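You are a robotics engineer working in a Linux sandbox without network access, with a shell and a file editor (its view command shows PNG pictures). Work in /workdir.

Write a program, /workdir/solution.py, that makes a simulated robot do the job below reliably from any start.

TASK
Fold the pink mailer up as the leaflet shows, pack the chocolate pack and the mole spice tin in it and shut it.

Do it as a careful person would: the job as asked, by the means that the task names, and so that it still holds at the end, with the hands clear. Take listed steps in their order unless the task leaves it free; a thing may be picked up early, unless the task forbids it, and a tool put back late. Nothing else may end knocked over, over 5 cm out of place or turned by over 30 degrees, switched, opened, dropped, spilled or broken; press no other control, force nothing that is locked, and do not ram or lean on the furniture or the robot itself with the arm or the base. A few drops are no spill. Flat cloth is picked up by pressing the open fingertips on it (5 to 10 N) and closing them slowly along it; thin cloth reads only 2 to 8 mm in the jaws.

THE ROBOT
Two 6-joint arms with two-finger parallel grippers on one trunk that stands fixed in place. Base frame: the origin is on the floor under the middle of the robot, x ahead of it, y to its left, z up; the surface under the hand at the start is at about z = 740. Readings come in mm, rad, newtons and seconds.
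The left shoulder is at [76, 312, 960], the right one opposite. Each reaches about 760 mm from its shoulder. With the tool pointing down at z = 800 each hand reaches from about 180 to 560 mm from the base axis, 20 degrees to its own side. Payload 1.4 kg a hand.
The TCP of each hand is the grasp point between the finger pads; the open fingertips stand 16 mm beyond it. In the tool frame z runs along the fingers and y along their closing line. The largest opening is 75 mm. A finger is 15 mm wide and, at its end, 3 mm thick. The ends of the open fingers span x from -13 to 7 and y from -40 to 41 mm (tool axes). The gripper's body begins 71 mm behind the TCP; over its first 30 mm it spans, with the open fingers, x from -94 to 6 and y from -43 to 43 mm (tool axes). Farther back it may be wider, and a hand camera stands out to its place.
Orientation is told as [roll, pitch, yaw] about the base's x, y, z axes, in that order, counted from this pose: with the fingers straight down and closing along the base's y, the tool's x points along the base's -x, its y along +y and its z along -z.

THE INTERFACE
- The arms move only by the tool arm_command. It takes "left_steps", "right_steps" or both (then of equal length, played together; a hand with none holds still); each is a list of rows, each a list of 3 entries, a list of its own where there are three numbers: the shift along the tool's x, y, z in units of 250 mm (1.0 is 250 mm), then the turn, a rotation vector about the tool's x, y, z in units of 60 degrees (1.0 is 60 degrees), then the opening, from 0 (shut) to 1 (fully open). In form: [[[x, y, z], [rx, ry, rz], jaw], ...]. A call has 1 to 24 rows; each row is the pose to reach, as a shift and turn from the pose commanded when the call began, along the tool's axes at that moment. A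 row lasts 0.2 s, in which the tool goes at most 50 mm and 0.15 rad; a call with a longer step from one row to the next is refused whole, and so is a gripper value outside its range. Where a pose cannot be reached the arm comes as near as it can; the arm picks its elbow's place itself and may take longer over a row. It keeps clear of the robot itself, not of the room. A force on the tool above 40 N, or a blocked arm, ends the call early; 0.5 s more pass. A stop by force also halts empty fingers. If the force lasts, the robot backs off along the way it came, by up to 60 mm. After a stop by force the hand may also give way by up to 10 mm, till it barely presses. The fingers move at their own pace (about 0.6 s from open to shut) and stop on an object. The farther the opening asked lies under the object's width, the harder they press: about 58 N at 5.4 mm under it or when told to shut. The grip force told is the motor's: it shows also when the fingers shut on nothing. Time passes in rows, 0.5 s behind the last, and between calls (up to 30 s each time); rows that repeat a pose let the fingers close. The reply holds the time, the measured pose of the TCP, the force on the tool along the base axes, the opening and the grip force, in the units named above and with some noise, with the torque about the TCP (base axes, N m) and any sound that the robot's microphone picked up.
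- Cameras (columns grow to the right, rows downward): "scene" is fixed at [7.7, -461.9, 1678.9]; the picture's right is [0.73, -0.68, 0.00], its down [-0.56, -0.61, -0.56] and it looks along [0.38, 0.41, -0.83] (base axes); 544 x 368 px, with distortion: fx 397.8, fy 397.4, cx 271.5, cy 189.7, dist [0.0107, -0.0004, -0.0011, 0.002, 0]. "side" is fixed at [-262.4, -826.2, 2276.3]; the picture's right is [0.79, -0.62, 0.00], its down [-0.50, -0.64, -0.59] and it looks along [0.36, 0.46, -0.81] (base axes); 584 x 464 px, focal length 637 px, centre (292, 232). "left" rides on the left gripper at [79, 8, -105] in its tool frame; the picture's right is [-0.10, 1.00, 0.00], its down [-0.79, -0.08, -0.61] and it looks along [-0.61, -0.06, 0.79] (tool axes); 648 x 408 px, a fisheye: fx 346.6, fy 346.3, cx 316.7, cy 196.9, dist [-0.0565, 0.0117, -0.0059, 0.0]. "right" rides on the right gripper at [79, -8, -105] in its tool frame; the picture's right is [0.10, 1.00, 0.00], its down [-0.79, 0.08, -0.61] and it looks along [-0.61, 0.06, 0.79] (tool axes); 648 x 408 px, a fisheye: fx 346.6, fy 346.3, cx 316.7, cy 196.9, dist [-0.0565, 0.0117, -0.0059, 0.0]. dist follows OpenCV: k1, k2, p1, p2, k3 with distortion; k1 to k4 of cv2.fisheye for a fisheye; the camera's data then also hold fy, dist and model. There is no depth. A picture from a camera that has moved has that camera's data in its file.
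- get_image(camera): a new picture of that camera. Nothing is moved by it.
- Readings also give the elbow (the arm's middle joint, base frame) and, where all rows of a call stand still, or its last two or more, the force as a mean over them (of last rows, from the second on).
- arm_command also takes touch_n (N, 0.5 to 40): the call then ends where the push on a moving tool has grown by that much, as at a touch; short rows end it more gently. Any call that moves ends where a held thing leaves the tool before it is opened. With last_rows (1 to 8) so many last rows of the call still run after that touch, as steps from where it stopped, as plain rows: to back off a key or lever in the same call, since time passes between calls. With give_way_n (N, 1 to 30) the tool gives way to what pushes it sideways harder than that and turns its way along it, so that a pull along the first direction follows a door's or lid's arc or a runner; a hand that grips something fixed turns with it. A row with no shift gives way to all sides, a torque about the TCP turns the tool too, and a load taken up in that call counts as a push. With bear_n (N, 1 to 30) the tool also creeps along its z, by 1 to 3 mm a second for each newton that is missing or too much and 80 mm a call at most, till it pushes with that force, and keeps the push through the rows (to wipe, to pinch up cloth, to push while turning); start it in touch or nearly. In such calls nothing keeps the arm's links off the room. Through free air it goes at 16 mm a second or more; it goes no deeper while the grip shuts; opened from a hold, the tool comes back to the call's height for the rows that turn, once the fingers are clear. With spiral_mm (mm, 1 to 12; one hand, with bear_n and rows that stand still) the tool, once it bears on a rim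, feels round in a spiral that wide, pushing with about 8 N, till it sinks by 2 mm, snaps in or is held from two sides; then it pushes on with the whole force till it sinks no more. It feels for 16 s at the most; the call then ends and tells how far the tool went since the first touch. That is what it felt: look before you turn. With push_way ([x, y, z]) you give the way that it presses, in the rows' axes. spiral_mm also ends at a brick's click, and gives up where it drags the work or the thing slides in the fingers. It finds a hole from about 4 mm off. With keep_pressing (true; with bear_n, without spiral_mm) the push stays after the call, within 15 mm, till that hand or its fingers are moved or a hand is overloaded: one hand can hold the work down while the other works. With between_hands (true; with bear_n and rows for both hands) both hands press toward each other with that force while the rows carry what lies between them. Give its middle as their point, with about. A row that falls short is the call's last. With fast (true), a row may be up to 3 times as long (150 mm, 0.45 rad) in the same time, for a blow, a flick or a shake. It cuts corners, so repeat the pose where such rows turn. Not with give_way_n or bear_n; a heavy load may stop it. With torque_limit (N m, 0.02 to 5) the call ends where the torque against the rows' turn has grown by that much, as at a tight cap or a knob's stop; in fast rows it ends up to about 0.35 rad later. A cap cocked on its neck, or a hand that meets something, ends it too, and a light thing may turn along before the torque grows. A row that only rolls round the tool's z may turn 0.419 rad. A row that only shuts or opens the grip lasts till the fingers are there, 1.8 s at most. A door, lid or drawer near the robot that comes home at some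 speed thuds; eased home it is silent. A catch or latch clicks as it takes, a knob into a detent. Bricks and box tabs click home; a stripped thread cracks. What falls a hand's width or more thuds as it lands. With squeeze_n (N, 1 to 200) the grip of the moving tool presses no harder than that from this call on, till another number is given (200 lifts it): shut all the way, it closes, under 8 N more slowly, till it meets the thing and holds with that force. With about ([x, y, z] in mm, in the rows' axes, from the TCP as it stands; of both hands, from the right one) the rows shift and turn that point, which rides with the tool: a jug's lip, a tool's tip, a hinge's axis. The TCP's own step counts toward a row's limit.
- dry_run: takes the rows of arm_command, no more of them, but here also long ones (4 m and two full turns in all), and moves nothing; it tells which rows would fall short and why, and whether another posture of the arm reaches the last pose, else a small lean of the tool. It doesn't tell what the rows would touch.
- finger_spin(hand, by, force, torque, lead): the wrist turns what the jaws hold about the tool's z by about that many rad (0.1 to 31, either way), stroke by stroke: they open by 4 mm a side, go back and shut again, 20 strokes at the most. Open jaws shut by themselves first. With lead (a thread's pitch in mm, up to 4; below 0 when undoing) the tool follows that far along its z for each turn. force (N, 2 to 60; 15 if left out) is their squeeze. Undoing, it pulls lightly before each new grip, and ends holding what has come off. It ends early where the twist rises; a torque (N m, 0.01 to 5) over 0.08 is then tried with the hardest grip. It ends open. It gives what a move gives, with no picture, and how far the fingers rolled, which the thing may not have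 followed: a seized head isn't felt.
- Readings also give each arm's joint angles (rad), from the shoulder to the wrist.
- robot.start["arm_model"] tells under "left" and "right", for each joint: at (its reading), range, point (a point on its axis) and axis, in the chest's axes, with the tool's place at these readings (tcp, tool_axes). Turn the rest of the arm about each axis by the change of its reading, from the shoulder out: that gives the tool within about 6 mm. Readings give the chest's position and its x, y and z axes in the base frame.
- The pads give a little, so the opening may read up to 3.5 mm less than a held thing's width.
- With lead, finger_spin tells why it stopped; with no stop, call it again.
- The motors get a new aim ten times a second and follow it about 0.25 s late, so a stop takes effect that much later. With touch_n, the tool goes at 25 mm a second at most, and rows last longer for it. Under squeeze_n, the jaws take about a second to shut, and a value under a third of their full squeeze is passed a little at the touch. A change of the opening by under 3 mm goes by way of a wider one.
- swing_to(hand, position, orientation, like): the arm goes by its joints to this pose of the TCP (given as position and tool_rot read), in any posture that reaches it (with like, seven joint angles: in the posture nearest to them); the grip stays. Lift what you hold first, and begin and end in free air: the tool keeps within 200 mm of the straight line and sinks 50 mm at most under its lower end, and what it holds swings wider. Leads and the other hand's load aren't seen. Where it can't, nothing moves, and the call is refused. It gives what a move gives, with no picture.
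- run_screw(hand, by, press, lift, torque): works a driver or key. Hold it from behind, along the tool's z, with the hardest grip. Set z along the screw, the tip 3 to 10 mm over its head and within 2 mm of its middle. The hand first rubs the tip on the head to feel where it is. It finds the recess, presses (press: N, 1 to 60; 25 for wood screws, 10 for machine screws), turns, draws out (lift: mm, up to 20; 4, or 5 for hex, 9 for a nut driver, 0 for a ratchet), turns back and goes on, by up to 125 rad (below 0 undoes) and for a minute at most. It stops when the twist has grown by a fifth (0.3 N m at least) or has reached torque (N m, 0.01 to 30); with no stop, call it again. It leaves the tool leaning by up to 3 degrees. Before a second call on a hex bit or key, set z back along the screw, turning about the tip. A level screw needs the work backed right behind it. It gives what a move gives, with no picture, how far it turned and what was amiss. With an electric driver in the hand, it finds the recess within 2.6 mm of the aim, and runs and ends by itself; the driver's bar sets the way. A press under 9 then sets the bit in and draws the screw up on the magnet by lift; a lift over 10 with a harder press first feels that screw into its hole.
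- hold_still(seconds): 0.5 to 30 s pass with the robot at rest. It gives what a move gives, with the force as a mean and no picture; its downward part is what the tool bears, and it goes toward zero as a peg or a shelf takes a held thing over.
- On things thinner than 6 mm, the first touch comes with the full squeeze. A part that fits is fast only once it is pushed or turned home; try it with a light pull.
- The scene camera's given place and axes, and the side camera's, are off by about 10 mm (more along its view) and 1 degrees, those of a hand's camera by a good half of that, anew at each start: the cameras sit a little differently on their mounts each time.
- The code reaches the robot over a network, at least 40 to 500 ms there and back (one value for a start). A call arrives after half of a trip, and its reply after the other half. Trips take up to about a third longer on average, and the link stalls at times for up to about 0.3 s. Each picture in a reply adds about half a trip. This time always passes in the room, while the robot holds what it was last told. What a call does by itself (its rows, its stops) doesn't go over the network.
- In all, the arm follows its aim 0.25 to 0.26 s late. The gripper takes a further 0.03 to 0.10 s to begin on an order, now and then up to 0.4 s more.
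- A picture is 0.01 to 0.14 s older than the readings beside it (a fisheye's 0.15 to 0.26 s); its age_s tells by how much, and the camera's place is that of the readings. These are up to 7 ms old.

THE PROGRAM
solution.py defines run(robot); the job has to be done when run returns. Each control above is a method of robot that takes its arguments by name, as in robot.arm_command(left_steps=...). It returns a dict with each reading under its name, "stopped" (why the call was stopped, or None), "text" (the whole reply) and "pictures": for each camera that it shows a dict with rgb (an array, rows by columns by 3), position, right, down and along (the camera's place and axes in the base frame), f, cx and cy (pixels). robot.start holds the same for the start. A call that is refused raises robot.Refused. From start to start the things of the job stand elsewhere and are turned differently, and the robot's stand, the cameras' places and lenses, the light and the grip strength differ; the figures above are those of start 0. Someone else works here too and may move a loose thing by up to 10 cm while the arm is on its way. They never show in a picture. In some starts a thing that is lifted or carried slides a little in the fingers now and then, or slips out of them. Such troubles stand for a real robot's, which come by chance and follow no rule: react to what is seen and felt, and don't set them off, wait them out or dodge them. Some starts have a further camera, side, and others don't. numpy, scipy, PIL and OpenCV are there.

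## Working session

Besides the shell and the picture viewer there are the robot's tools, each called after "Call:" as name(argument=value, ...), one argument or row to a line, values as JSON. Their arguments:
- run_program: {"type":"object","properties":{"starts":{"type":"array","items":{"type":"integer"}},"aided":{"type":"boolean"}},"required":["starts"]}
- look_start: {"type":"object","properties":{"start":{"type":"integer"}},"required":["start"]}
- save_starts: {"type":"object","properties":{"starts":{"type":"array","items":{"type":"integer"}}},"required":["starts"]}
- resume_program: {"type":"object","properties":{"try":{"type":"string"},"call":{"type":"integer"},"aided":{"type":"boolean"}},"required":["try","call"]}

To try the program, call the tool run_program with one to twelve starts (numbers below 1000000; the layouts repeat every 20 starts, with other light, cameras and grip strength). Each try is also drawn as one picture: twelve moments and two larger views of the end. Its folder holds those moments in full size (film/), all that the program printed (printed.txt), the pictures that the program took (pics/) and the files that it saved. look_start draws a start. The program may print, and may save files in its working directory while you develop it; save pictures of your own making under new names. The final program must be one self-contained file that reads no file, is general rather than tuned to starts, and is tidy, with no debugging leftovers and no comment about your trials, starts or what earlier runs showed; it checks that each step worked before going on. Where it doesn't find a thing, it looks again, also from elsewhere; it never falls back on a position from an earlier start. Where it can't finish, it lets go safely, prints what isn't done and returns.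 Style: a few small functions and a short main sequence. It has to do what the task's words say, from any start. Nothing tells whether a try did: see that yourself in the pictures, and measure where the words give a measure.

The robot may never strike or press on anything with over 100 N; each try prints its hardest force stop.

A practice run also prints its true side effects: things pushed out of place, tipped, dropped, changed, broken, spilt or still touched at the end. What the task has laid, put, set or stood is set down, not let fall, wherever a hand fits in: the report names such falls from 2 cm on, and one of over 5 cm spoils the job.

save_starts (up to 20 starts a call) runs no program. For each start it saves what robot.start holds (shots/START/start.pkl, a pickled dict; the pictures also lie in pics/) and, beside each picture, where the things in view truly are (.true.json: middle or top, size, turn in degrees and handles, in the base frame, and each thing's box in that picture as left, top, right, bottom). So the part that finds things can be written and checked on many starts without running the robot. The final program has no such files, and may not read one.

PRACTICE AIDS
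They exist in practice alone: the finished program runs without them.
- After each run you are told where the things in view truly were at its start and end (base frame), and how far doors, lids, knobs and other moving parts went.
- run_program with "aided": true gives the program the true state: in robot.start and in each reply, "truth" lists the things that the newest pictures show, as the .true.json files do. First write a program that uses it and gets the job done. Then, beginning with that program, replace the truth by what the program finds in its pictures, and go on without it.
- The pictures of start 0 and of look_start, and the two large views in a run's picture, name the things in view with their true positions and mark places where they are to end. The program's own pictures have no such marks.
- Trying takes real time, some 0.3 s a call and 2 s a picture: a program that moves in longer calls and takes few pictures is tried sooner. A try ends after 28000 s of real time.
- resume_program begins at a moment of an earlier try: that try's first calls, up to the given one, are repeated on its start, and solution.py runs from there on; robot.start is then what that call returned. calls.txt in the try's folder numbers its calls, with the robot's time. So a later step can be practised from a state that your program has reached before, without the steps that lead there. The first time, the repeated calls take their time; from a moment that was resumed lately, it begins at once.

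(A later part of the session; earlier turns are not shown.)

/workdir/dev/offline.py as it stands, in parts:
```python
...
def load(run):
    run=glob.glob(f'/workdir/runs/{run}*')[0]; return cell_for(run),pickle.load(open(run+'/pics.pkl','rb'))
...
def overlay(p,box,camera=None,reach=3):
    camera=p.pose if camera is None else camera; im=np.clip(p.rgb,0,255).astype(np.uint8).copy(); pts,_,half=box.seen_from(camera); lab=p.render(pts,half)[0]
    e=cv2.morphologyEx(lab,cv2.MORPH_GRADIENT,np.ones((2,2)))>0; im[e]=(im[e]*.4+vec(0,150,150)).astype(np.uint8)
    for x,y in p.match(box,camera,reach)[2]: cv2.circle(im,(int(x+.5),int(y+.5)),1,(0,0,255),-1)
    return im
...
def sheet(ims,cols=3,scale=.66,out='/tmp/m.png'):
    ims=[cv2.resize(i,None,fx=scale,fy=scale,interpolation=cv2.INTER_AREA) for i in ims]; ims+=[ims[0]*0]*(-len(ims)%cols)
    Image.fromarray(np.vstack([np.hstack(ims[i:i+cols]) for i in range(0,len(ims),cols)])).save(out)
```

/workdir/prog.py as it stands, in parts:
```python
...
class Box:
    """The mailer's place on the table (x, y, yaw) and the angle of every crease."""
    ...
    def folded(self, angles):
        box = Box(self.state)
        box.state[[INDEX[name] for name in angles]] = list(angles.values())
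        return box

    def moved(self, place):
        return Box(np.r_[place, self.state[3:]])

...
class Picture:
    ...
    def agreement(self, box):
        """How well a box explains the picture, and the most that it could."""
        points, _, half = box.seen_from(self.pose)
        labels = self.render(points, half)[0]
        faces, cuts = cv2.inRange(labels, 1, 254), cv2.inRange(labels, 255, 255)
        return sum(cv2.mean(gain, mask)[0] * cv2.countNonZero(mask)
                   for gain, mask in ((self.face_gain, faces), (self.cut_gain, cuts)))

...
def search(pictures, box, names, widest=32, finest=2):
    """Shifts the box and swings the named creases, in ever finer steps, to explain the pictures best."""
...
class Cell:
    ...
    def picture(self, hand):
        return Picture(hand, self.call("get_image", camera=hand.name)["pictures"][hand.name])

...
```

```bash
cd /workdir && cat src/c_cell.py src/d_moves.py
```

```text
# ---------------------------------------------------------------- the robot and what it knows

RESTS = [((-70, 140, 130), tool(-90, 25)), ((-70, 200, 210), tool(-80, 20, 60)), ((-40, 110, 250), tool(-90, 10))]


class Cell:
    """The two hands, and the mailer as it was last seen."""

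    def __init__(self, robot):
        self.robot, self.reply = robot, robot.start
        self.box = flat_box((340, 0, 0))
        self.hands = self.left, self.right = Hand(self, "left"), Hand(self, "right")
        self.sightings, self.blank_places = [], []
        self.pictures = []
        self.things = {}  # where the things to be packed were last seen on the table
        self.clicks = 0
        self.locked = {"base"}  # the panels that can swing no more
        self.lose_command()

    def call(self, control, **arguments):
        try:
            reply = getattr(self.robot, control)(**arguments)
        except self.robot.Refused as why:
            raise Setback(why) from why
        if "left_position" in reply:
            self.reply = reply
        self.clicks += "click" in reply["text"]
        return reply

    def lose_command(self):
        """After a stop the commanded poses are about the measured ones."""
        self.command_known = False
        for hand in self.hands:
            hand.sent = np.r_[hand.joints(), hand.last.jaw]

    def restate_command(self):
        for hand in self.hands:
            pose = hand.arm.chain(hand.sent[:6])[0]
            angles = Rotation.from_matrix(pose[:3, :3] @ FINGERS_DOWN).as_euler("xyz")
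            self.call("swing_to", hand=hand.name, position=list(pose[:3, 3]), orientation=list(angles),
                      like=self.reply[hand.name + "_joint angles"])
        self.command_known = True

    def spaced(self, commands):
        """The commands, with rows put in wherever a step would be too long."""
        rows = [np.array([hand.sent for hand in self.hands])]
        for command in commands:
            steps = [hand.shift(a, b) for hand, a, b in zip(self.hands, rows[-1], command)]
            count = int(max(max(norm(step[:3]) / 46, norm(step[3:]) / 8) for step in steps)) + 1
            rows += list(np.linspace(rows[-1], command, count + 1)[1:])
        return rows[1:]

    def play(self, **options):
        """Runs the planned rows of both hands together."""
        count = max(len(hand.rows) for hand in self.hands)
        rows = {hand: hand.rows + [hand.last] * (count - len(hand.rows)) for hand in self.hands}
        commands = list(zip(*(list(hand.commands(rows[hand], rows[hand.other])) for hand in self.hands)))
        for hand in self.hands:
            hand.rows = []
        for _ in range(count // 8 + 8):
            commands = self.spaced(commands)
            if not commands:
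                return
            batch = commands[:24]
            steps = {hand.name + "_steps": [hand.step_to(row[i]) for row in batch] for i, hand in enumerate(self.hands)}
            reply = self.call("arm_command", **steps, **options)
            for hand, command in zip(self.hands, batch[-1]):
                hand.sent = command
            if not reply["stopped"] and "out of reach" not in reply["text"]:
                commands = commands[24:]
                continue
            self.lose_command()
            let_slip = re.search(r"stopped in row (\d+).*left the tool", reply["text"])  # also when card gives way
            if not let_slip:
                raise Setback(reply["stopped"] or "a pose is out of reach")
            commands = commands[int(let_slip[1]) - 1:]
        raise Setback("the move was stopped again and again")

    def dwell(self, seconds):
        self.call("hold_still", seconds=seconds)

    def rest(self, viewpoint=0):
        """Both hands go to where their cameras see the box."""
        place = np.clip(self.box.place, (330, -60, -8), (450, 60, 8))
        for hand in self.hands:
            hand.loosen().to(*hand.placed(place, *RESTS[viewpoint]), jaw=0, push=NONE).wait(1)
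        self.play()
        if not self.command_known:
            self.restate_command()

    def back_off(self):
        """Both hands set down what they carry, let go and draw out along their fingers."""
        for hand in self.hands:
            hand.halt()
        for hand in self.hands:
            if hand.opening() > hand.last.jaw + 35:
                hand.set_down(vec(*hand.at()[:2], 5))
            hand.stay()
        for hand in sorted(self.hands, key=lambda hand: -hand.at()[2]):
            for slant in (1, 0.3, 0):
                try:
                    p, R, jaw, _ = hand.aim()
                    out = p - np.clip(170 - p[2], 20, 110) * R[:, 2] * (slant, slant, 1)
                    hand.to(jaw=min(75, jaw + 10 * (jaw > 1))).to(out, step=15).to((*out[:2], max(out[2], 130))).go()
                    break
                except Setback:
                    hand.stay()

    def picture(self, hand):
        return Picture(hand, self.call("get_image", camera=hand.name)["pictures"][hand.name])

    def measure(self, hopes, scatter):
        """Fits the box to new pictures. Each hope gives creases that may have moved, and where to."""
        def best_from(places):
            starts = [self.box.folded(hope).moved(place) for place in places for hope in ({}, *hopes)]
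            return max((search(self.pictures, start, names) for start in starts), key=lambda found: found[0])[1]

        self.pictures = [self.picture(hand) for hand in self.hands]
        names = sorted({name for hope in hopes for name in hope} - self.locked)
        box = best_from(self.box.place + scatter)
        if norm(box.place - self.box.place) > 30:
            box = best_from([box.place])
        spread = np.r_[4, 4, 2, [3 * (name not in self.locked) for name in PANELS]]
        box, _, quality = refine(self.pictures, box, spread, (0.2, 0.05))
        if quality > 0.5:
            self.box = box
        return quality > 0.5

    def note_things(self):
        for picture in self.pictures:
            for thing in self.things:
                place = find_thing(picture, thing) if picture.hand.name == thing.side else None
                if place is not None and norm(place[:2] - self.things[thing][:2]) > 25:
                    self.things[thing] = place

    def look(self, *hopes):
        """Measures the box from one viewpoint after the other, with ever less trust in what is known."""
        scatter = [NONE]
        for viewpoint in (0, 1, 2, 0):
            try:
                self.rest(viewpoint)
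            except Setback:
                self.back_off()
                continue
            if self.measure(hopes, scatter):
                return self.note_things()
            hopes += ({name: self.box[name] for name in PANELS},) * (len(scatter) == 1)
            scatter = [NONE, 70 * U, -70 * U, 70 * V, -70 * V]
        raise Unfinished("the mailer cannot be made out")


# ---------------------------------------------------------------- calibration on the flat blank

HIGH_VIEWS = [((-20, 150, 230), tool(-90, 0, 0), 0), ((-30, 90, 200), tool(-90, 20), 0),
              ((40, 60, 120), tool(0, 5, 0), 75), ((10, 120, 70), tool(-60, 25, 0), 40), ((-20, 110, 70), tool(0, 0, 35), 20)]
LOW_VIEWS = [(*RESTS[0], 0), ((-10, 20, 60), tool(0, 35, 0), 50), ((60, 10, 80), tool(-90, 30, 60), 0),
             ((30, 130, 60), tool(-90, 58), 75), ((0, 120, 60), tool(-66, 60), 25),
             ((-10, 0, 60), tool(-90, 25, 0), 0), ((0, 140, 70), tool(0, -12, 0), 0)]


def fit_arms(cell):
    """Fits the arms' errors and the blank's places to all sightings; gives each one's miss in mm."""
    def misses(x):
        errors, places = dict(zip(cell.hands, x[:36].reshape(2, -1))), x[36:].reshape(-1, 3)
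        return np.array([shift_between(on_table(places[epoch]) @ camera @ inv(hand.arm.mount),
                                       hand.arm.true_pose(q, errors[hand], sag))
                         for hand, epoch, q, sag, camera in cell.sightings]) * vec(1, 1, 1, 2, 2, 2)

    def costs(x):
        return np.r_[misses(x).ravel(), 0.5 * x[:36] / np.tile(ERROR_SPREAD, 2)]

    x = np.r_[cell.left.arm.errors, cell.right.arm.errors, np.ravel(cell.blank_places)]
    x = least_squares(costs, x, max_nfev=4).x
    cell.left.arm.errors, cell.right.arm.errors = x[:36].reshape(2, -1)
    cell.blank_places = list(x[36:].reshape(-1, 3))
    cell.box = flat_box(cell.blank_places[-1])
    return norm(misses(x), axis=1)


def photograph(cell, views):
    """Each hand in turn takes pictures of the blank while the other keeps out of sight."""
    place, pictures = np.clip(cell.box.place, (335, -80, -10), (360, 80, 10)), []
    for hand in cell.hands:
        hand.other.aside().go()
        for p, R, jaw in views:
            hand.to(*hand.placed(place, p, R), jaw).wait(2).go()
            pictures.append(cell.picture(hand))
    cell.right.aside().go()
    return pictures


def find_blank(cell):
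    for viewpoint in (1, 2, 0):
        cell.rest(viewpoint)
        pictures = [cell.picture(hand) for hand in cell.hands]
        starts = [flat_box((340, y, yaw)) for y in (-80, 140) for yaw in range(-120, 181, 60)]
        _, box = max((search(pictures[::-1], start, [], 64, 16) for start in starts), key=lambda found: found[0])
        if any(sight(picture, box) is not None for picture in pictures):
            cell.box = box
            return
    raise Unfinished("the flat mailer is not to be seen")


def sight(picture, box):
    """The camera's pose in the frame of the flat blank, or None."""
    picture.locate()
    _, box = search([picture], box, [])
    _, (camera,), quality = refine([picture], box, 0 * box.state, (30, 5), (20, 10, 5, 3))
    return inv(on_table(box.place)) @ camera if quality > 0.6 else None


def calibrate(cell, views):
    """Learns where the fingers truly are. It begins anew if the blank is moved meanwhile."""
    known = cell.sightings, cell.blank_places
    for _ in range(3):
        cell.sightings, cell.blank_places = list(known[0]), known[1] + [cell.box.place]
        pictures = photograph(cell, views)
        for hand in cell.hands:
            own = [picture for picture in pictures if picture.hand is hand]
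            if not known[0]:
                hand.arm.mount = fit_mount(own, hand.arm.told_mount)
            for picture in own:
                camera = sight(picture, cell.box)
                if camera is not None:
                    cell.sightings.append((hand, len(known[1]), picture.q, hand.arm.sag(picture.q), camera))
                    if len(cell.sightings) < 10:
                        fit_arms(cell)
        new = [sighting[0] for sighting in cell.sightings[len(known[0]):]]
        if min(map(new.count, cell.hands)) > len(views) / 2 and np.sort(fit_arms(cell))[-2] < 3:
            cell.pictures = pictures
            return
        find_blank(cell)
    raise Unfinished("the arms could not be calibrated on the blank")


# ---------------------------------------------------------------- basic moves

ON_BASE = vec(7, -9, CARD + 0.5), tool(-90, 26, 96, 35)
ON_RIM = vec(-20, 84.5, 66.5), tool(-90, 28, forward=28)
Key = namedtuple("Key", "angle radius gap heading lean inward jaw roll", defaults=(0, 0, 90))


def hold(hand, p, R, force, height=85):
    """Presses the shut fingertips on the base at p."""
    p = vec(*p[:2], CARD + 0.5)
    hand.loosen().to(p + height * Z, R, 0).to(p + 9 * Z).to(p, step=3).to(push=-12 * Z).go()
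    hand.bear().to(push=-force * Z).go()
    hand.share = 0.8


def hold_rim(hand):
    """Presses the shut fingertips on top of a side wall, which also seats it."""
    p, R = ON_RIM
    hand.loosen().to(p + 50 * V + 40 * Z, R, 0).to(p + 14 * Z).go()
    hand.settle(p + 7 * Z, (3, 0.8, 1.5)).to(p, step=3).to(push=-12 * Z).go()
    hand.bear().to(push=-22 * Z).go()
    hand.share = 0.6


def release(hand, z=80):
    p = hand.aim().p
    hand.loosen().to(p, push=NONE).by(8 * Z).to((*p[:2], z), step=25).go()


def drag(cell, goal):
    """Both hands press on the side walls and slide the mailer to a place on the table."""
    start, square, grips = cell.box.place, (0, 0, 0), {}
    turn = (goal[2] - start[2] + 180) % 360 - 180
    goal = vec(*goal[:2], start[2] + np.clip(turn, -45, 45))
    for hand in cell.hands:
        p, R = vec(-8, 122, CARD + 1.5), hand.placed(square, NONE, tool(-90, 30, 0))[1]
        p[0] += np.clip(250 - carried(hand.box_frame(), p)[0], 0, 50)  # keeps the hand off the trunk
        if cell.box[hand.name + " outer"] > 20:
            p, R = ON_RIM if cell.box[hand.name + " outer"] > 80 else ON_BASE
        hand.loosen().to((*p[:2], 90), R, 0).to(p + 9 * Z).to(p, step=3).to(push=-7 * Z)
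        grips[hand] = p
    cell.play()
    places = np.linspace(start, goal, int(norm((goal - start) * (1, 1, 2.2)) / 8) + 3)
    for hand, p in grips.items():
        path = [hand.placed(place, p, np.eye(3))[0] for place in places]
        hand.bear()
        for a, b in zip(path, path[1:]):
            hand.to(b, push=4.5 * unit(b - a) - 7 * Z)
    cell.play()
    for hand in cell.hands:
        lag = (hand.aim().p - hand.at()) * (1, 1, 0)
        hand.shift_aim(np.clip(1.2 * lag, -20, 20)).wait(1)
    cell.play()
    cell.box = cell.box.moved(goal)
    for hand in cell.hands:
        hand.loosen().to(hand.at() + 2 * Z, push=NONE).by(8 * Z).to((*hand.aim().p[:2], 90))
    cell.play()


def springback(angle):
    return np.interp(angle, [0, 25, 46, 82, 129], [0, 24, 29, 45, 58])


class Crease:
    """A fold line through a point. Its panel lies along flat at first and along up at 90 degrees."""

    def __init__(self, at, flat, up, stiffness):
        self.at, self.flat, self.up, self.stiffness = vec(*at), flat, up, stiffness  # N mm a degree

    def way(self, angle):
        return cos(angle) * self.flat + sin(angle) * self.up

    def point(self, angle, radius, gap=0):
        """A point at a radius from the crease and a gap behind the panel."""
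        return self.at + radius * self.way(angle) - gap * self.way(angle + 90)


def key_at(keys, angle):
    columns = np.transpose([Key(*key) for key in keys])
    return Key(angle, *(np.interp(angle, columns[0], column) for column in columns[1:]))


def key_pose(crease, keys, angle):
    key = key_at(keys, angle)
    return crease.point(angle, key.radius, key.gap), tool(key.heading, key.lean, key.roll)


def fold(hand, crease, keys, angles, rest=0, dwell=4, step=6):
    """A fingertip swings a panel from the first angle to the second, holds it there while the
    crease sets, and lets it spring back up to the third. The keys say how it lies behind the panel."""
    first, top, last = angles
    for angle in np.linspace(first, top, int((top - first) / step) + 2)[1:]:
        key = key_at(keys, angle)
        force = crease.stiffness * np.clip(angle - rest, 0, springback(angle)) / key.radius
        push = (force + 1.5) * crease.way(angle + 90) - force * key.inward * crease.way(angle)
        hand.to(*key_pose(crease, keys, angle), key.jaw, push)
    hand.wait(3).go(chunk=3)
    hand.cell.dwell(dwell)
    hand.relax()
    for angle in np.linspace(top, last, int((top - last) / 12) + 2)[1:]:
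        hand.to(*key_pose(crease, keys, angle), push=push * max(0, 1 - (top - angle) / 40))
    hand.go()


def scoop(hand, R, path):
    """Lifts an edge that lies flat: the lower fingertip slides into it from the side and follows its path."""
    edge, hand.finger = path[0], 1
    beside = edge + 12 * V
    hand.to(beside + 45 * Z, R, 75).settle(beside + 8 * Z, (2, 1.5, 5), step=15).to(beside - 6 * Z, step=3).go()
    hand.level = np.clip(hand.level + hand.at()[2] - edge[2], -6, 6)
    hand.to(beside, step=2).to(edge, step=2.5).go()
    for i, p in enumerate(path[1:]):
        hand.to(p, step=2.5 if i < 2 else 6)
    hand.go()


def slide_under(hand, p, R, way):
    """The lower fingertip slides along the table, under a raised ear, to p."""
    hand.finger = 1
    hand.to(p - 75 * way + 8 * Z, R, 75, step=10).to(p - 72 * way - 3 * Z, step=3)
    hand.to(p - 68 * way).to(p - 24 * way, step=8).to(p, step=4).go()
```

```bash
cd /workdir && cat src/a_core.py; tail -25 runs/084_start210/out.txt | cut -c1-400
```

```text
"""Folds the pink mailer, packs the chocolate pack and the spice tin in it and shuts it.

Lengths are in mm, angles in degrees, forces in N. Moves are given in the box's frame: u runs
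from the front wall to the lid, v to the left, z up from the table. The hand cameras first
calibrate the arms on the flat blank; after every step they measure the box's place and folds.
"""
import re
from collections import namedtuple

import cv2
import numpy as np
from numpy.linalg import inv, norm
from scipy.ndimage import map_coordinates
from scipy.optimize import least_squares
from scipy.spatial.transform import Rotation

U, V, Z = np.eye(3)
NONE = np.zeros(3)
TABLE = 740.0
CARD = 3.0


class Setback(Exception):
    """A move or a look went wrong; the step may be tried again."""


class Unfinished(Exception):
    """A step could not be done."""


# ---------------------------------------------------------------- geometry

def vec(*values):
    return np.array(values, float)


def cos(angle):
    return np.cos(np.radians(angle))


def sin(angle):
    return np.sin(np.radians(angle))


def unit(v):
    return v / (norm(v, axis=-1, keepdims=True) + 1e-9)


def rot(turn):
    return cv2.Rodrigues(np.radians(turn))[0]


def turn_of(R):
    return np.degrees(cv2.Rodrigues(R)[0].ravel())


def frame(p, R):
    pose = np.eye(4)
    pose[:3, :3], pose[:3, 3] = R, p
    return pose


def shifted(x):
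    return frame(x[:3], rot(x[3:]))


def shift_between(a, b):
    d = inv(a) @ b
    return np.r_[d[:3, 3], turn_of(d[:3, :3])]


def hinged(point, axis, angle):
    R = rot(axis * angle)
    return frame(point - R @ point, R)


def on_table(place):
    return frame((*place[:2], TABLE), rot(place[2] * Z))


def carried(pose, points):
    return points @ pose[:3, :3].T + pose[:3, 3]


FINGERS_DOWN = np.diag([-1.0, 1, -1])


def tool(heading, lean, roll=90, forward=0):
    """Fingers that lean from straight down toward a heading, and then toward +u by forward.
    They close sideways at roll 0 and one above the other at roll 90."""
    return rot(-forward * V) @ rot(heading * Z) @ rot(-lean * V) @ rot(roll * Z) @ FINGERS_DOWN


# ---------------------------------------------------------------- arms

JOINTS = [0, 1, 3, 4, 5, 6]
STIFFNESS = np.radians([200, 300, 400, 30, 20, 10])  # N m a degree
FLEX = vec(0, 0.05, 0, 0.75, 0.6, 0)  # degrees a N m that the readings do not show
MASSES = vec(0, 1.5, 1, 0.45, 0.4, 0.7)
ERROR_SPREAD = np.repeat([1.5, 8, 1.5, 2.5, 1], [6, 3, 3, 3, 3])  # joints, base, tool
TIP = vec(3, 0, 17)


def read_pose(reply, name):
    roll, pitch, yaw = np.degrees(reply[name + "_tool_rot"])
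    R = rot(yaw * Z) @ rot(pitch * V) @ rot(roll * U) @ FINGERS_DOWN
    return frame(reply[name + "_position"], R)


def told_camera(data):
    axes = np.transpose([data["right"], data["down"], data["along"]])
    return frame(data["position"], rot(turn_of(axes)))


class Arm:
    """An arm's kinematics as it is read, and the errors that lie between that and the truth."""

    def __init__(self, start, name):
        model, chest = start["arm_model"][name], vec(*start["chest position"])
        at, limits, points, axes = (np.array(model[key])[JOINTS] for key in ("at", "range", "point", "axis"))
        self.home, self.limits = np.degrees(at), np.degrees(limits).T
        self.points, self.axes = points + chest, unit(axes)
        R = FINGERS_DOWN @ rot(turn_of(FINGERS_DOWN @ np.transpose(model["tool_axes"])))
        self.home_pose = frame(chest + model["tcp"], R)
        self.told_mount = inv(read_pose(start, name)) @ told_camera(start["pictures"][name])
        self.mount = self.told_mount
        self.errors = np.zeros(18)

    def chain(self, q):
        """The tool's pose, and a point and the direction of every joint's axis."""
        pose, points, axes = np.eye(4), [], []
        for point, axis, angle in zip(self.points, self.axes, q - self.home):
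            points.append(carried(pose, point))
            axes.append(pose[:3, :3] @ axis)
            pose = pose @ hinged(point, axis, angle)
        return pose @ self.home_pose, np.array(points), np.array(axes)

    def solve(self, pose, q):
        for _ in range(40):
            now, points, axes = self.chain(q)
            miss = np.r_[(pose - now)[:3, 3] / 200, np.radians(turn_of(pose[:3, :3] @ now[:3, :3].T))]
            if norm(miss) < 1e-4:
                return q
            J = np.c_[np.cross(axes, now[:3, 3] - points) / 200, axes].T
            step = np.linalg.solve(J.T @ J + 1e-4 * np.eye(6), J.T @ miss)
            q = q + np.degrees(step) * min(1, 0.4 / np.abs(step).max())
        raise Setback("a pose is out of reach")

    def sag(self, q):
        pose, p, axes = self.chain(q)
        centres = np.array([p[0], (p[1] + p[2]) / 2, (p[2] + p[3]) / 2, p[4], p[5], carried(pose, vec(-44, 0, -110))])
        moments = [MASSES[j:] @ (centres[j:] - p[j]) for j in range(6)]
        return FLEX * 9.81e-3 * (np.cross(moments, -Z) * axes).sum(1)

    def error_frames(self, errors):
        pivot = frame(self.points[0], np.eye(3))
        return pivot @ shifted(errors[6:12]) @ inv(pivot), shifted(errors[12:])

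    def true_pose(self, q, errors=None, sag=None):
        errors = self.errors if errors is None else errors
        base, end = self.error_frames(errors)
        return base @ self.chain(q + errors[:6] + (self.sag(q) if sag is None else sag))[0] @ end

    def joints_for(self, pose, near):
        """The readings at which the tool truly stands at the pose."""
        base, end = self.error_frames(self.errors)
        q = self.solve(inv(base) @ pose @ inv(end), near + self.errors[:6]) - self.errors[:6]
        return q - self.sag(q - self.sag(q))

    def margin(self, q):
        return min((q - self.limits[0]).min(), (self.limits[1] - q).min())

    def lead_for(self, q, point, push):
        """How far the soft joints' aims must lead for a point of the tool to push like that."""
        pose, points, axes = self.chain(q)
        return np.cross(axes, carried(pose, point) - points) @ push / 1000 / STIFFNESS


Row = namedtuple("Row", "q jaw push point")
Aim = namedtuple("Aim", "p R jaw push")


class Hand:
    """A hand whose fingertip is steered in the box's frame. For the right hand that frame is
    mirrored, so that the same numbers serve both sides."""

    def __init__(self, cell, name):
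        self.cell, self.name = cell, name
        self.arm = Arm(cell.reply, name)
        self.mirror = np.diag([1.0, 1 if name == "left" else -1, 1, 1])
        self.sent = None  # the joint aims and the opening that were last commanded
        self.level = 0.0  # how much higher than it was seen this hand feels the table
        self.stay()

    def stay(self):
        """Drops all plans and corrections, and aims at where the hand is."""
        self.rows = []
        self.last = Row(self.joints(), np.clip(self.opening(), 0, 75), NONE, TIP)
        self.sent_trim = self.loosen().trim

    def halt(self):
        """Like stay, but keeps the grip."""
        jaw = self.last.jaw
        self.stay()
        self.last = self.last._replace(jaw=jaw)

    def loosen(self):
        self.bias = NONE
        self.finger = 0  # the fingertip that is steered: +1, -1, or 0 for their middle
        self.share = 0  # the part of the other hand's level push that this hand holds against
        return self.relax()

    @property
    def other(self):
        return self.cell.right if self is self.cell.left else self.cell.left

    def opening(self):
        return self.cell.reply[self.name + "_opening"]

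    def joints(self, pose=None):
        reply = self.cell.reply
        pose = read_pose(reply, self.name) if pose is None else pose
        return self.arm.solve(pose, np.degrees(reply[self.name + "_joint angles"])[JOINTS])

    def frame_at(self, place):
        return frame(self.level * Z, np.eye(3)) @ on_table(place) @ self.mirror

    def box_frame(self):
        return self.frame_at(self.cell.box.place)

    def placed(self, place, p, R):
        """A pose that is given from another place on the table, in the box's frame."""
        pose = inv(self.box_frame()) @ self.frame_at(place)
        return carried(pose, vec(*p)), pose[:3, :3] @ R

    def tip(self, jaw):
        return TIP + self.finger * jaw / 2 * V

    def local(self, q, jaw):
        pose = inv(self.box_frame()) @ self.arm.true_pose(q) @ self.mirror
        return carried(pose, self.tip(jaw)), pose[:3, :3]

    def joints_for(self, p, R, jaw, near):
        return self.arm.joints_for(self.box_frame() @ frame(p - R @ self.tip(jaw), R) @ self.mirror, near)

    def at(self):
        return self.local(self.joints(), self.opening())[0]

    def aim(self):
        p, R = self.local(self.last.q, self.last.jaw)
        return Aim(p - self.bias, R, self.last.jaw, self.last.push @ self.box_frame()[:3, :3])

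    def to(self, p=None, R=None, jaw=None, push=None, step=35, turn=7):
        """Plans a straight move in rows of at most step mm and turn degrees. The fingertip then
        pushes with push; what is left out stays as it is."""
        a = self.aim()
        b = Aim(*(old if new is None else np.array(new, float) for old, new in zip(a, (p, R, jaw, push))))
        swivel, effort = turn_of(a.R.T @ b.R), norm(b.push - a.push)
        count = int(max(norm(b.p - a.p) / step, norm(swivel) / turn + effort / 14, effort / 5)) + 1
        for t in np.linspace(0, 1, count + 1)[1:]:
            jaw = a.jaw + t * (b.jaw - a.jaw)
            q = self.joints_for(a.p + t * (b.p - a.p) + self.bias, a.R @ rot(t * swivel), jaw, self.last.q)
            if self.arm.margin(q) < -8:
                raise Setback("a pose is out of reach")
            push = self.box_frame()[:3, :3] @ (a.push + t * (b.push - a.push))
            self.last = Row(q, jaw, push, self.mirror[:3, :3] @ self.tip(jaw))
            self.rows.append(self.last)
        return self

    def glide(self, p, R, jaw):
        """Plans a move through free air in which the joints turn evenly."""
        start, q = self.last, self.joints_for(vec(*p), R, jaw, self.arm.home)
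        for t in np.linspace(0, 1, int(np.abs(q - start.q).max() / 5) + 2)[1:]:
            self.last = Row(start.q + t * (q - start.q), start.jaw + t * (jaw - start.jaw), NONE, TIP)
            self.rows.append(self.last)
        return self

    def by(self, shift, **options):
        return self.to(self.aim().p + shift, **options)

    def aside(self):
        return self.to(*self.placed((340, 0, 0), (-20, 290, 190), tool(-90, 10)), jaw=0)

    def wait(self, rows):
        self.rows += [self.last] * rows
        return self

    def go(self, chunk=None, **options):
        """Runs the planned moves; with chunk, so many rows at a time, correcting in between."""
        rows, self.rows = self.rows, []
        for i in range(0, len(rows), chunk or len(rows)):
            self.rows = rows[i:i + (chunk or len(rows))]
            self.last = self.rows[-1]
            self.cell.play(**options)
            if chunk:
                self.correct()
        return self

    def correct(self):
        """Leans the joints' aims against whatever keeps them from their goal."""
        most = vec(12, 12, 9, 3, 3, 1.5) / STIFFNESS
        self.trim = np.clip(self.trim + 0.7 * (self.last.q - self.joints()), -most, most)

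    def relax(self):
        self.trim = np.zeros(6)
        return self

    def shift_aim(self, shift):
        """Plans to keep the goal but to aim beside it from now on."""
        p = self.aim().p
        self.bias = self.bias + shift
        return self.to(p)

    def bear(self):
        """Plans to rise or sink by as much as the downward push is felt to be off."""
        excess = self.cell.reply[self.name + "_wrist_force"][2] + self.last.push[2] - 2
        return self.shift_aim(np.clip(excess / 4.5, -2.5, 2.5) * Z)

    def settle(self, p, within, step=3):
        """Goes to p in free air, against the joints' friction."""
        self.to(p, step=step).go()
        for _ in range(4):
            miss = p - self.at()
            miss *= np.abs(miss) > within
            if not miss.any():
                break
            self.shift_aim(np.clip(miss, -4, 4)).go()
        return self

    def set_down(self, p):
        """Sinks toward p till what the hand holds is felt to stand."""
        try:
            self.to(p, step=3).go(touch_n=12)
        except Setback:
            self.halt()

    def commands(self, rows, others):
        """The joint aims and openings that make the rows come true."""
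        for i, (row, other) in enumerate(zip(rows, others)):
            push = row.push - self.share * other.push * vec(1, 1, 0)
            trim = self.sent_trim + (self.trim - self.sent_trim) * min(1, (i + 1) / min(len(rows), 3))
            q = row.q + self.arm.lead_for(row.q, row.point, push) + trim
            yield np.r_[np.clip(q, self.arm.limits[0] + 1.5, self.arm.limits[1] - 1.5), row.jaw]
        self.sent_trim = self.trim

    def shift(self, a, b):
        return shift_between(self.arm.chain(a[:6])[0], self.arm.chain(b[:6])[0])

    def step_to(self, command):
        d = self.shift(self.sent, command)
        return [list(d[:3] / 250), list(d[3:] / 60), float(np.clip(command[6] / 75, 0, 1))]
638 attempt>fold_flap: l 41.6,15.6,167.8 e 0,-1,0 r0 F 1,3,1 j2 BW=86 lid=-3 TF=86
 dwell lid=-2 box=-1,1,-0 choc=403,21,753
640 attempt>fold_flap: l 35.8,73.7,246.8 e -2,0,0 r0 F -1,0,-2 j0 lid=-1 TF=46
641 fold_flap>release: r -21.1,84.4,109.4 e 1,0,1 r1 F -2,1,-2 j0 RFE=89 RBE=89
642 look>rest: l -69.8,141.4,132.0 e 0,-1,-2 r1 F -1,0,1 j0 | r -69.4,140.0,130.0 e -1,0,-0 r0 F -3,0,-0 j0 
  SEE q=0.71 cpu=0.5 at 403.4,0.6,-0.1 err 1.9,-0.1,0.1 FW=86 BW=85 TF=47 LFE=90 LBE=90 LLW=89 LOW=90 LWT=90(-4) LIW=90(+4) RFE=90 RBE=90 RLW=93 ROW=90 RWT=90(-4) RIW=90(+5)
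MARK shut the lid call=644 t=1114 real=368 cpu=11
645 shut_lid>hold_rim: r -22.3,83.9,80.7 e 2,1,-0 r0 F -3,2,2 j0 box=-2,0,-0
646 hold_rim>settle: r -21.2,84.2,74.4 e 1,0,-1 r0 F 0,0,2 j0 
647 shut_lid>hold_rim: r -22.1,83.6,65.1 e 2,1,1 r1 F -5,2,13 j0 RFE=90 RBE=90
648 shut_lid>hold_rim: r -23.5,83.6,63.5 e 4,1,3 r1 F -3,5,21 j0 b 0,0,-0 RFE=91 RBE=91 tin=395,-46,763
649 attempt>shut_lid: l 61.0,4.8,169.7 e 2,-1,0 r0 F 9,-1,0 j75 lid=0
650 attempt>shut_lid: l 28.1,5.8,166.7 e 1,0,0 r0 F 6,-1,-0 j75 BW=90 lid=8 LWT=93
651 attempt>shut_lid: l -15.1,25.4,132.2 e 0,-1,1 r1 F 2,-3,1 j55 lid=32 TF=79
652 attempt>shut_lid: l -15.9,36.9,109.1 e -7,0,-4 r2 F 3,-4,1 j46 lid=42 TF=121
653 attempt>shut_lid: l -25.6,40.3,88.6 e -7,1,-6 r3 F 1,-2,1 j51 lid=57 TF=119 box=-1,1,-0
654 attempt>shut_lid: l -51.9,37.6,76.6 e 7,0,3 r1 F 1,0,4 j60 lid=74 TF=100 choc=403,22,753
655 attempt>shut_lid: l -52.0,31.0,77.1 e -1,1,-1 r1 F -1,1,7 j65 lid=76 TF=99 RLW=89
656 attempt>shut_lid: l -34.3,21.2,75.6 e -19,3,-4 r6 F 2,1,11 j66 tin=395,-45,763
 dwell tin=395,-44,763
658 attempt>shut_lid: l -52.3,125.9,165.6 e -1,-1,1 r1 F 0,0,-3 j65 BW=91
659 shut_lid>release: r -21.3,84.6,107.4 e 1,0,3 r0 F -2,0,-2 j0 RFE=89 RBE=90
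660 look>rest: l -70.6,139.2,132.0 e 1,1,-2 r1 F -4,-1,-0 j0 | r -69.6,139.8,129.5 e 0,0,1 r0 F -3,-1,-1 j0 LBE=90
  SEE q=0.65 cpu=0.8 at 404.0,2.1,-0.0 err 1.5,0.4,0.1 FW=85 BW=91 lid=142(+66) TF=88(-11) LFE=90 LBE=90 LLW=89 LOW=90 LWT=90(-3) LIW=90(+4) RFE=90 RBE=90 RLW=93(+4) ROW=90 RWT=90(-4) RIW=90(+5)
FIN t=1153 real=403 cpu=12 clock=07:34:15
```

```bash
cd /workdir && ls dev | tr '\n' ' '; echo; cat dev/full.py | head -60; ls runs/084_start210 | head -40; ls runs/084_start210/pics | tail -6; for d in runs/081_*; do echo $d; grep -B1 -A0 "^ dwell" $d/out.txt | tail -2 | cut -c1-150; grep SEE $d/out.txt | tail -1 | cut -c1-130; done
```

```text
__pycache__ bot.py bot2.py bot3.py bot4.py cal.py cal0.pkl calls.py clear.py ed.py fit005.pkl fold.py full.py geo.py harness.py k.py kin.py locks.py mock.py mock2.py offline.py replay.py rerun.py scan.py scoops.py slips.py sm.py t.py vis.py 
import sys; sys.path.insert(0,'/workdir/dev')
from harness import *
import prog as P, harness as H
def body(c):
    P.prepare(c); P.fold_walls(c); P.fold_all_ears(c)
    for h in c.hands: P.fold_side(h)
    P.pack_things(c); P.close_lid(c); mark('end')
def run(robot): session(robot,body,cheat=False)
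379.state
398.state
417.state
424.state
442.state
460.state
467.state
486.state
504.state
522.state
540.state
558.state
565.state
584.state
603.state
622.state
629.state
644.state
calls.txt
film
film.png
out.txt
pics
pics.pkl
printed.txt
solution.py
702_right.json
702_right.png
720_left.json
720_left.png
721_right.json
721_right.png
runs/081_start206
583 attempt>shut_lid: l -50.8,27.7,66.9 e -3,-3,4 r2 F -2,0,6 j65 lid=92 TF=88
 dwell box=1,2,-1 choc=398,-2,753 tin=395,-8,773
  SEE q=0.66 cpu=0.8 at 404.2,3.2,-0.3 err 1.1,-0.9,0.4 FW=84 BW=92 lid=97(+5) TF=110(+22) LFE=90 LBE=90 LLW=96 LOW=90 LWT=90(-3) 
runs/081_start210
486 attempt>shut_lid: l -50.6,28.2,66.9 e -3,-4,4 r2 F -2,1,7 j65 lid=92 TF=88
 dwell RFE=90
  SEE q=0.65 cpu=0.8 at 409.4,1.8,0.9 err 1.8,0.2,0.1 FW=84 BW=91 lid=143(+52) TF=88 LFE=90 LBE=90 LLW=87(-2) LOW=90 LWT=90(-3) LI
runs/081_start213
527 attempt>shut_lid: l -49.3,28.2,67.0 e -4,-4,4 r2 F -1,1,7 j66 lid=92 TF=88
 dwell 
  SEE q=0.66 cpu=0.8 at 402.4,2.3,0.7 err 2.2,0.3,-0.2 FW=84 BW=92 lid=97(+5) TF=112(+24) LFE=90 LBE=90 LLW=96 LOW=90 LWT=90(-3) L
runs/081_start215
563 attempt>shut_lid: l -51.9,29.7,65.7 e -2,-5,5 r2 F -3,2,6 j66 lid=92 TF=88 choc=428,12,753
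 dwell 
  SEE q=0.69 cpu=0.9 at 411.0,7.9,0.3 err 1.9,0.9,-0.3 FW=84 BW=92 lid=95(+3) TF=148(+60) LFE=90 LBE=90 LLW=94 LOW=90 LWT=90(-2) L
runs/081_start401
527 attempt>shut_lid: l -52.4,29.6,65.7 e -1,-5,5 r2 F -1,1,6 j66 lid=91 TF=88
 dwell lid=92 tin=398,6,773
  SEE q=0.69 cpu=0.9 at 409.5,7.1,0.2 err 1.7,1.2,0.5 FW=85 BW=92 lid=94(+3) TF=120(+32) LFE=90 LBE=90 LLW=89 LOW=90 LWT=90(-3) LI
runs/081_start409
548 attempt>shut_lid: l -52.2,29.7,66.0 e -1,-5,5 r2 F -2,1,4 j66 lid=91 TF=88 box=-1,1,-0
 dwell 
  SEE q=0.68 cpu=0.8 at 401.8,0.4,-0.1 err 1.7,0.1,0.6 FW=85 BW=92 lid=94(+3) TF=120(+32) LFE=90 LBE=90 LLW=96 LOW=90 LWT=90 LIW=9
runs/081_start411
519 attempt>shut_lid: l -54.4,29.9,65.7 e 1,-5,6 r2 F -1,1,5 j66 lid=91 TF=88
 dwell 
  SEE q=0.67 cpu=0.8 at 404.7,1.4,0.7 err 2.4,-0.2,0.7 FW=84 BW=91 lid=97(+5) TF=114(+26) LFE=90 LBE=90 LLW=89 LOW=90 LWT=90(-3) L
runs/081_start412
615 attempt>shut_lid: l -51.1,28.4,67.6 e -3,-4,4 r2 F -3,2,7 j66 lid=92 TF=88
 dwell box=-1,0,-0
  SEE q=0.68 cpu=0.8 at 401.5,4.5,0.3 err 1.5,0.8,0.6 FW=85 BW=92 lid=95(+4) TF=114(+26) LFE=90 LBE=90 LLW=94 LOW=90 LWT=90 LIW=90
runs/081_start414
523 attempt>shut_lid: l -51.1,28.9,66.0 e -3,-4,5 r2 F -3,1,6 j66 lid=92 TF=88
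 dwell box=-1,1,-0 tin=399,3,773
  SEE q=0.71 cpu=0.8 at 398.4,3.0,-1.1 err 0.9,0.3,0.5 FW=85 BW=92 lid=95(+4) TF=112(+24) LFE=90 LBE=90 LLW=91 LOW=90 LWT=90(-2) L
runs/081_start416
564 attempt>shut_lid: l -51.0,27.4,67.2 e -3,-3,4 r1 F -2,1,7 j66 lid=92 TF=88 tin=409,-4,773
 dwell LLW=90 choc=414,-1,753
  SEE q=0.67 cpu=0.8 at 405.0,3.8,-0.3 err 1.5,0.3,-0.7 FW=84 BW=92 lid=96(+4) TF=112(+24) LFE=90 LBE=90 LLW=90 LOW=90 LWT=90(-3) 
runs/081_start417
496 attempt>shut_lid: l -51.6,28.2,65.3 e -2,-4,6 r2 F -2,0,7 j66 lid=92 TF=88
 dwell 
  SEE q=0.65 cpu=0.8 at 403.8,1.6,-0.0 err 2.5,-0.2,0.1 FW=84 BW=92 lid=94(+2) TF=112(+24) LFE=90 LBE=90 LLW=89 LOW=90 LWT=90 LIW=
runs/081_start418
570 attempt>shut_lid: l -51.5,29.4,67.4 e -2,-5,4 r2 F -1,0,6 j66 lid=92 TF=88
 dwell box=1,1,-1
  SEE q=0.70 cpu=0.8 at 412.1,2.8,-2.4 err 1.6,0.4,0.3 FW=84 BW=90 lid=141(+50) TF=88 LFE=90 LBE=90 LLW=88 LOW=90 LWT=90(-2) LIW=9
```

```bash
cd /workdir && cat dev/harness.py; cat dev/offline.py; cat dev/t.py | head -40
```

```text
"""dev wrapper round prog.py: logs every call with the truth, keeps pictures and states"""
import sys,pickle,time,traceback,os
sys.path.insert(0,'/workdir')
import numpy as np, prog
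from prog import *
F=lambda v,n=0:','.join(f'{x+1e-9:.{n}f}' for x in v).replace('-0,','0,')
NAMES={'front':'front wall','back':'back wall','lid':'lid','flap':'tuck flap'}
for s_ in ('left','right'):
    for a_,b_ in (('front ear','front ear'),('back ear','back ear'),('wing','lid wing'),('outer','outer wall'),('rim','wall top'),('inner','inner wall')): NAMES[s_+' '+a_]=s_+' '+b_
SHORT={n:(''.join(w[0] for w in t.split()).upper() if ' ' in t else t) for n,t in NAMES.items()}
class Log:
    def __init__(s): s.out=open('out.txt','w'); s.truth={}; s.shown={}; s.calls=0; s.pics=[]; s.t0=time.time(); s.cpu0=time.process_time(); s.t=0; s.gauge=None; s.cell=None; s.cheat=False
    def say(s,*a): print(*a,file=s.out,flush=True)
    def note(s,r):
        s.seen={t['name'].replace('pink mailer ',''):t for t in r.get('truth',[])}; s.truth.update(s.seen); s.t=r.get('t',s.t)
    def true_place(s):
        m=s.truth.get('pink mailer')
        if m is None: return None
        P=on_table((*m['centre'][:2],m['yaw']+90))
        if s.gauge is not None: P=s.gauge@P
        return vec(P[0,3],P[1,3],np.degrees(np.arctan2(P[1,0],P[0,0])))
    def true_angles(s): return {n:s.truth[t]['now'] for n,t in NAMES.items() if t in s.truth}
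    def changes(s):
        now={SHORT[n]:f'{a:.0f}'.replace('-0','0') for n,a in s.true_angles().items()}
        if s.true_place() is not None and s.cell is not None:
            P=inv(on_table(s.cell.box.place))@on_table(s.true_place()); now['box']=F([P[0,3],P[1,3],np.degrees(np.arctan2(P[1,0],P[0,0]))])+(f"/t{s.truth['pink mailer']['tilt']}" if s.truth['pink mailer']['tilt'] else '')
        for k,n in (('choc','chocolate pack'),('tin','mole spice tin')):
            if n in s.truth: now[k]=F(s.truth[n]['centre'])
        o=' '.join(f'{k}={v}' for k,v in now.items() if s.shown.get(k,'0')!=v); s.shown.update(now); return o
    def where(s):
        st=[f.name for f in traceback.extract_stack() if f.filename.endswith('prog.py') and f.name not in('call','play','go','<lambda>','<listcomp>','<genexpr>','run','ensure')]
        return '>'.join(st[-2:])
    def mark(s,name):
        c=s.cell; robot,pics=c.robot,c.pictures; c.robot=None; c.pictures=[]; c.reply={k:v for k,v in c.reply.items() if k!='pictures'}
        pickle.dump(dict(cell=c,calls=s.calls,truth=s.truth,gauge=s.gauge),open(f'{s.calls}.state','wb')); c.robot=robot; c.pictures=pics
        s.say(f'MARK {name} call={s.calls} t={s.t:.0f} real={time.time()-s.t0:.0f} cpu={time.process_time()-s.cpu0:.0f}')
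log=None
def wrap(owner,name):
    def deco(f):
        old=getattr(owner,name); setattr(owner,name,lambda *a,**k:f(old,*a,**k))
    return deco
@wrap(Cell,'call')
def _(old,c,control,**kw):
    try: r=old(c,control,**kw)
    except Setback as e: log.calls+=1; log.say('REFUSED',control,str(e)[:300]); raise
    log.calls+=1; log.note(r); log.cell=c
    extra=[l[:170] for l in r['text'].split('\n') if not l.startswith(('t:','left_','right_','chest','left joints','right joints','stops so far','taken'))]
    if extra: log.say('  EXTRA',extra)
    if control=='get_image':
        d={k:v for k,v in r['pictures'][kw['camera']].items() if k!='rgb'}; d['png']=cv2.imencode('.png',r['pictures'][kw['camera']]['rgb'])[1]
        log.pics.append(dict(cam=kw['camera'],data=d,reply={k:v for k,v in c.reply.items() if k!='pictures'},where=log.where(),call=log.calls,place=log.true_place(),angles=log.true_angles(),box=c.box.state.copy(),
            items={n:log.truth.get(n) for n in('chocolate pack','mole spice tin')},cal={h.name:(h.arm.errors.copy(),h.arm.mount.copy()) for h in c.hands}))
    if control=='hold_still': log.say(' dwell',log.changes())
    return r
@wrap(Cell,'play')
def _(old,c,**kw):
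    act=[h for h in c.hands if h.rows]; w=log.where()
    try: old(c,**kw)
    finally:
        o=[]
        for h in act:
            a=h.aim(); p,R=h.local(h.joints(),h.opening()); f=np.array(c.reply[h.name+'_wrist_force'])@h.box_frame()[:3,:3]
            o.append(f"{h.name[0]} {F(p,1)} e {F(a.p+h.bias-p)} r{norm(turn_of(a.R.T@R)):.0f} F {F(f)} j{h.opening():.{int(3<h.opening()<12)}f}"+(f" g{c.reply[h.name+'_gripper_force']:.0f}" if h.opening()>3 and c.reply[h.name+'_gripper_force']>2 else '')+(f" b {F(h.bias)}" if h.bias.any() else ''))
        for h in c.hands:
            f=norm(c.reply[h.name+'_wrist_force'])
            if h not in act and f>30: o.append(f'({h.name[0]} F{f:.0f})')
        log.say(f'{log.calls} {w}:',' | '.join(o),log.changes())
@wrap(prog,'refine')
def _(old,pictures,box,spread,*a,**k):
    r=old(pictures,box,spread,*a,**k); log.quality=r[2]; log.fit=r[0]
    if not np.any(spread): log.say(f'  sight {pictures[0].hand.name[0]} q={r[2]:.2f} box {F(box.place)} cam {F(shift_between(pictures[0].pose,r[1][0]),1)}')
    return r
@wrap(Cell,'measure')
def _(old,c,*a,**k):
    t=time.process_time(); ok=old(c,*a,**k); log.pics[-1]['args']=a; b=log.fit; T=log.true_angles(); tp=log.true_place()
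    log.say(f'  SEE q={log.quality:.2f} cpu={time.process_time()-t:.1f} at {F(b.place,1)}',f'err {F(b.place-tp,1)}' if tp is not None else '',' '.join(f'{SHORT[n]}={b[n]:.0f}'+(f'({b[n]-T[n]:+.0f})' if n in T and abs(b[n]-T[n])>=1.5 else '') for n in NAMES if abs(b[n])>2 or abs(T.get(n,0))>2))
    if not ok: log.say('  NOTSEEN')
    if log.cheat and tp is not None and (not ok or np.abs(b.place-tp).max()>3 or max(abs(b[n]-T[n]) for n in T)>6):
        c.box=Box(np.r_[tp,b.state[3:]]).folded(T); log.say('  CHEAT'); return True
    return ok
@wrap(prog,'calibrate')
def _(old,c,views):
    old(c,views); m=fit_arms(c); log.gauge=None; tp=log.true_place()
    log.say('  CAL miss',F(m,1),'place',F(c.box.place,1),'true',tp)
    for h in c.hands: log.say('  ',h.name,F(h.arm.errors,1),'mount',F(shift_between(h.arm.told_mount,h.arm.mount),1))
    if tp is not None: log.gauge=on_table(c.box.place)@inv(on_table(tp))
@wrap(prog,'attempt')
def _(old,c,action,*hopes):
    n=[f for f in traceback.extract_stack() if f.filename.endswith('prog.py')][-1]
    fr=sys._getframe(2); log.mark(fr.f_locals.get('what') or (action.__code__.co_names or ('?',))[0]); return old(c,action,*hopes)
@wrap(Cell,'back_off')
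def _(old,c):
    e=sys.exc_info()[1]; log.say('SETBACK',str(e)[:200],[f.name for f in traceback.extract_tb(e.__traceback__) if f.filename.endswith('prog.py')][1:6] if e else ''); old(c)
@wrap(prog,'find_thing')
def _(old,p,thing):
    r=old(p,thing); t=log.truth.get({'c':'chocolate pack','s':'mole spice tin'}[thing.name[0]])
    if 'note' not in log.where():
        tp=None if t is None else carried(np.eye(4) if log.gauge is None else log.gauge,vec(*t['centre']))
        log.say('  FIND',thing.name,None if r is None else F(r),'true',None if t is None else F([*tp,t['yaw'],t.get('tilt',0)]))
    return r
@wrap(prog,'lies_in_tray')
def _(old,c,thing):
    r=old(c,thing); log.say('  INTRAY',thing.name,r); return r
def session(robot,body,state=None,cheat=False):
    global log
    log=Log(); log.cheat=cheat; log.note(robot.start)
    try:
        if state:
            st=pickle.load(open('/workdir/runs/'+state+'.state','rb')); c=st['cell']; c.robot=robot; log.calls=st['calls']; log.truth={**st['truth'],**log.truth}; log.gauge=st['gauge']
        else:
            pickle.dump({k:(v if k!='pictures' else {n:{a:b for a,b in p.items() if a!='rgb'} for n,p in v.items()}) for k,v in robot.start.items()},open('start.pkl','wb')); c=Cell(robot)
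        log.cell=c; body(c)
    except Exception as e:
        log.say('END',repr(e),[f'{f.name}:{f.lineno}' for f in traceback.extract_tb(e.__traceback__)][1:])
    log.say(f'FIN t={log.t:.0f} real={time.time()-log.t0:.0f} cpu={time.process_time()-log.cpu0:.0f} clock={time.strftime("%H:%M:%S")}')
    pickle.dump(log.pics,open('pics.pkl','wb'))
def mark(name): log.mark(name)
def state_of(robot):
    import glob,re
    n=os.getcwd().split('start')[-1]
    for f in sorted(glob.glob(f'/workdir/runs/*_start{n}/out.txt'),reverse=True):
        for call,t in re.findall(r'MARK .* call=(\d+) t=(\d+)',open(f).read()):
            if abs(int(t)-robot.start['t'])<1.2:
                s=f.split('/')[-2]+'/'+call; r=pickle.load(open(f'/workdir/runs/{s}.state','rb'))['cell'].reply
                if norm(np.subtract(r['left_position'],robot.start['left_position']))<1.5: return s
"""rebuilds Picture objects from a run's pics.pkl"""
import sys,pickle,glob; sys.path.insert(0,'/workdir'); sys.path.insert(0,'/workdir/dev')
from prog import *
from PIL import Image
np.set_printoptions(precision=1,suppress=True,linewidth=170)
class Dummy:
    class Refused(Exception): pass
    def __init__(s,start): s.start=start
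def cell_for(run):
    n=int(run.split('start')[1]); d=glob.glob(f'/workdir/runs/*_start{n}/start.pkl')
    return Cell(Dummy(pickle.load(open(sorted(d)[-1],'rb'))))
def load(run):
    run=glob.glob(f'/workdir/runs/{run}*')[0]; return cell_for(run),pickle.load(open(run+'/pics.pkl','rb'))
def picture(c,e,cal=None):
    c.reply=e['reply']
    for h in c.hands: h.arm.errors,h.arm.mount=(cal or e['cal'])[h.name]
    return Picture(getattr(c,e['cam']),{**e['data'],'rgb':cv2.imdecode(e['data']['png'],1)})
def overlay(p,box,camera=None,reach=3):
    camera=p.pose if camera is None else camera; im=np.clip(p.rgb,0,255).astype(np.uint8).copy(); pts,_,half=box.seen_from(camera); lab=p.render(pts,half)[0]
    e=cv2.morphologyEx(lab,cv2.MORPH_GRADIENT,np.ones((2,2)))>0; im[e]=(im[e]*.4+vec(0,150,150)).astype(np.uint8)
    for x,y in p.match(box,camera,reach)[2]: cv2.circle(im,(int(x+.5),int(y+.5)),1,(0,0,255),-1)
    return im
def grey(a): return np.repeat(np.clip(a*255,0,255).astype(np.uint8)[...,None],3,2)
def sheet(ims,cols=3,scale=.66,out='/tmp/m.png'):
    ims=[cv2.resize(i,None,fx=scale,fy=scale,interpolation=cv2.INTER_AREA) for i in ims]; ims+=[ims[0]*0]*(-len(ims)%cols)
    Image.fromarray(np.vstack([np.hstack(ims[i:i+cols]) for i in range(0,len(ims),cols)])).save(out)
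from clear import *
from fold import Crease,trailing
def rod(hd,ln): return Rz(hd+90)@ori(0,ln,-90)
c=Crease((-51.5,72,1.5),-U,Z,12)
for X0 in (420,450):
  for hd in (-55,-62,-70):
    for p in (A(-96,72,3),A(-96,140,3)):
        R=rod(hd,66); f=-np.sign(R[:,1]@-V); t=tool(p,R,75,f)
        print(X0,hd,p,reach(t,X0),'body %.0f'%body_gap(t,X0),gaps(t,dict(BW=84,FW=5,LFE=12),lim=5))
```

```bash
cd /workdir && cat > /tmp/lid.py <<'E'
import sys; sys.path.insert(0,'/workdir/dev')
from offline import *
import prog as P
ims=[]
for run in ['084_start210']+[d.split('/')[-1] for d in sorted(glob.glob('/workdir/runs/081_*'))]:
    c,E=load(run); es=E[-2:]; pics=[picture(c,e) for e in es]
    box=Box(es[-1]['box']).moved(es[-1]['place'])
    T=es[-1]['angles']
    def sc(b): return sum(p.agreement(b) for p in pics)
    b0=box.folded({'lid':90,'flap':88,'back':90})
    _,b0=search(pics,b0,[])
    print(run,'true',round(T['lid']),round(T['flap']),' '.join(f"{l}:{max(sc(b0.folded({'lid':l,'flap':f})) for f in (88,100,112))-sc(b0):.0f}" for l in (60,68,72,76,80,84,88,92,96,110,142)))
    if run.startswith('084') or run=='081_start210': ims+=[overlay(p,b0) for p in pics]
sheet(ims,2,1)
E
python3 /tmp/lid.py
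```

```text
084_start210 true 76 99 60:-249 68:182 72:205 76:232 80:327 84:131 88:97 92:60 96:326 110:843 142:874
081_start206 true 91 88 60:-438 68:-21 72:239 76:429 80:545 84:698 88:820 92:937 96:1132 110:846 142:1190
081_start210 true 91 88 60:-588 68:-139 72:30 76:17 80:13 84:168 88:261 92:399 96:793 110:746 142:1046
081_start213 true 91 88 60:-946 68:-466 72:-281 76:-94 80:32 84:169 88:227 92:315 96:725 110:539 142:587
081_start215 true 91 88 60:-218 68:215 72:408 76:601 80:643 84:768 88:891 92:1048 96:1178 110:834 142:1388
081_start401 true 91 88 60:-738 68:-291 72:-83 76:-111 80:-26 84:150 88:286 92:409 96:953 110:279 142:964
081_start409 true 91 88 60:-580 68:-127 72:85 76:110 80:170 84:372 88:528 92:715 96:1497 110:280 142:1041
081_start411 true 91 88 60:-235 68:221 72:448 76:680 80:927 84:1130 88:1197 92:1173 96:1260 110:453 142:1453
081_start412 true 91 88 60:-440 68:28 72:265 76:430 80:571 84:789 88:893 92:977 96:1243 110:363 142:1289
081_start414 true 91 88 60:-488 68:-59 72:157 76:364 80:513 84:700 88:792 92:862 96:1039 110:297 142:1111
081_start416 true 91 88 60:-779 68:-299 72:-65 76:177 80:350 84:520 88:633 92:694 96:793 110:793 142:945
081_start417 true 91 88 60:-444 68:-24 72:216 76:430 80:593 84:771 88:892 92:961 96:1148 110:953 142:1366
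081_start418 true 91 88 60:-192 68:235 72:437 76:587 80:673 84:764 88:868 92:977 96:1171 110:888 142:1375
```

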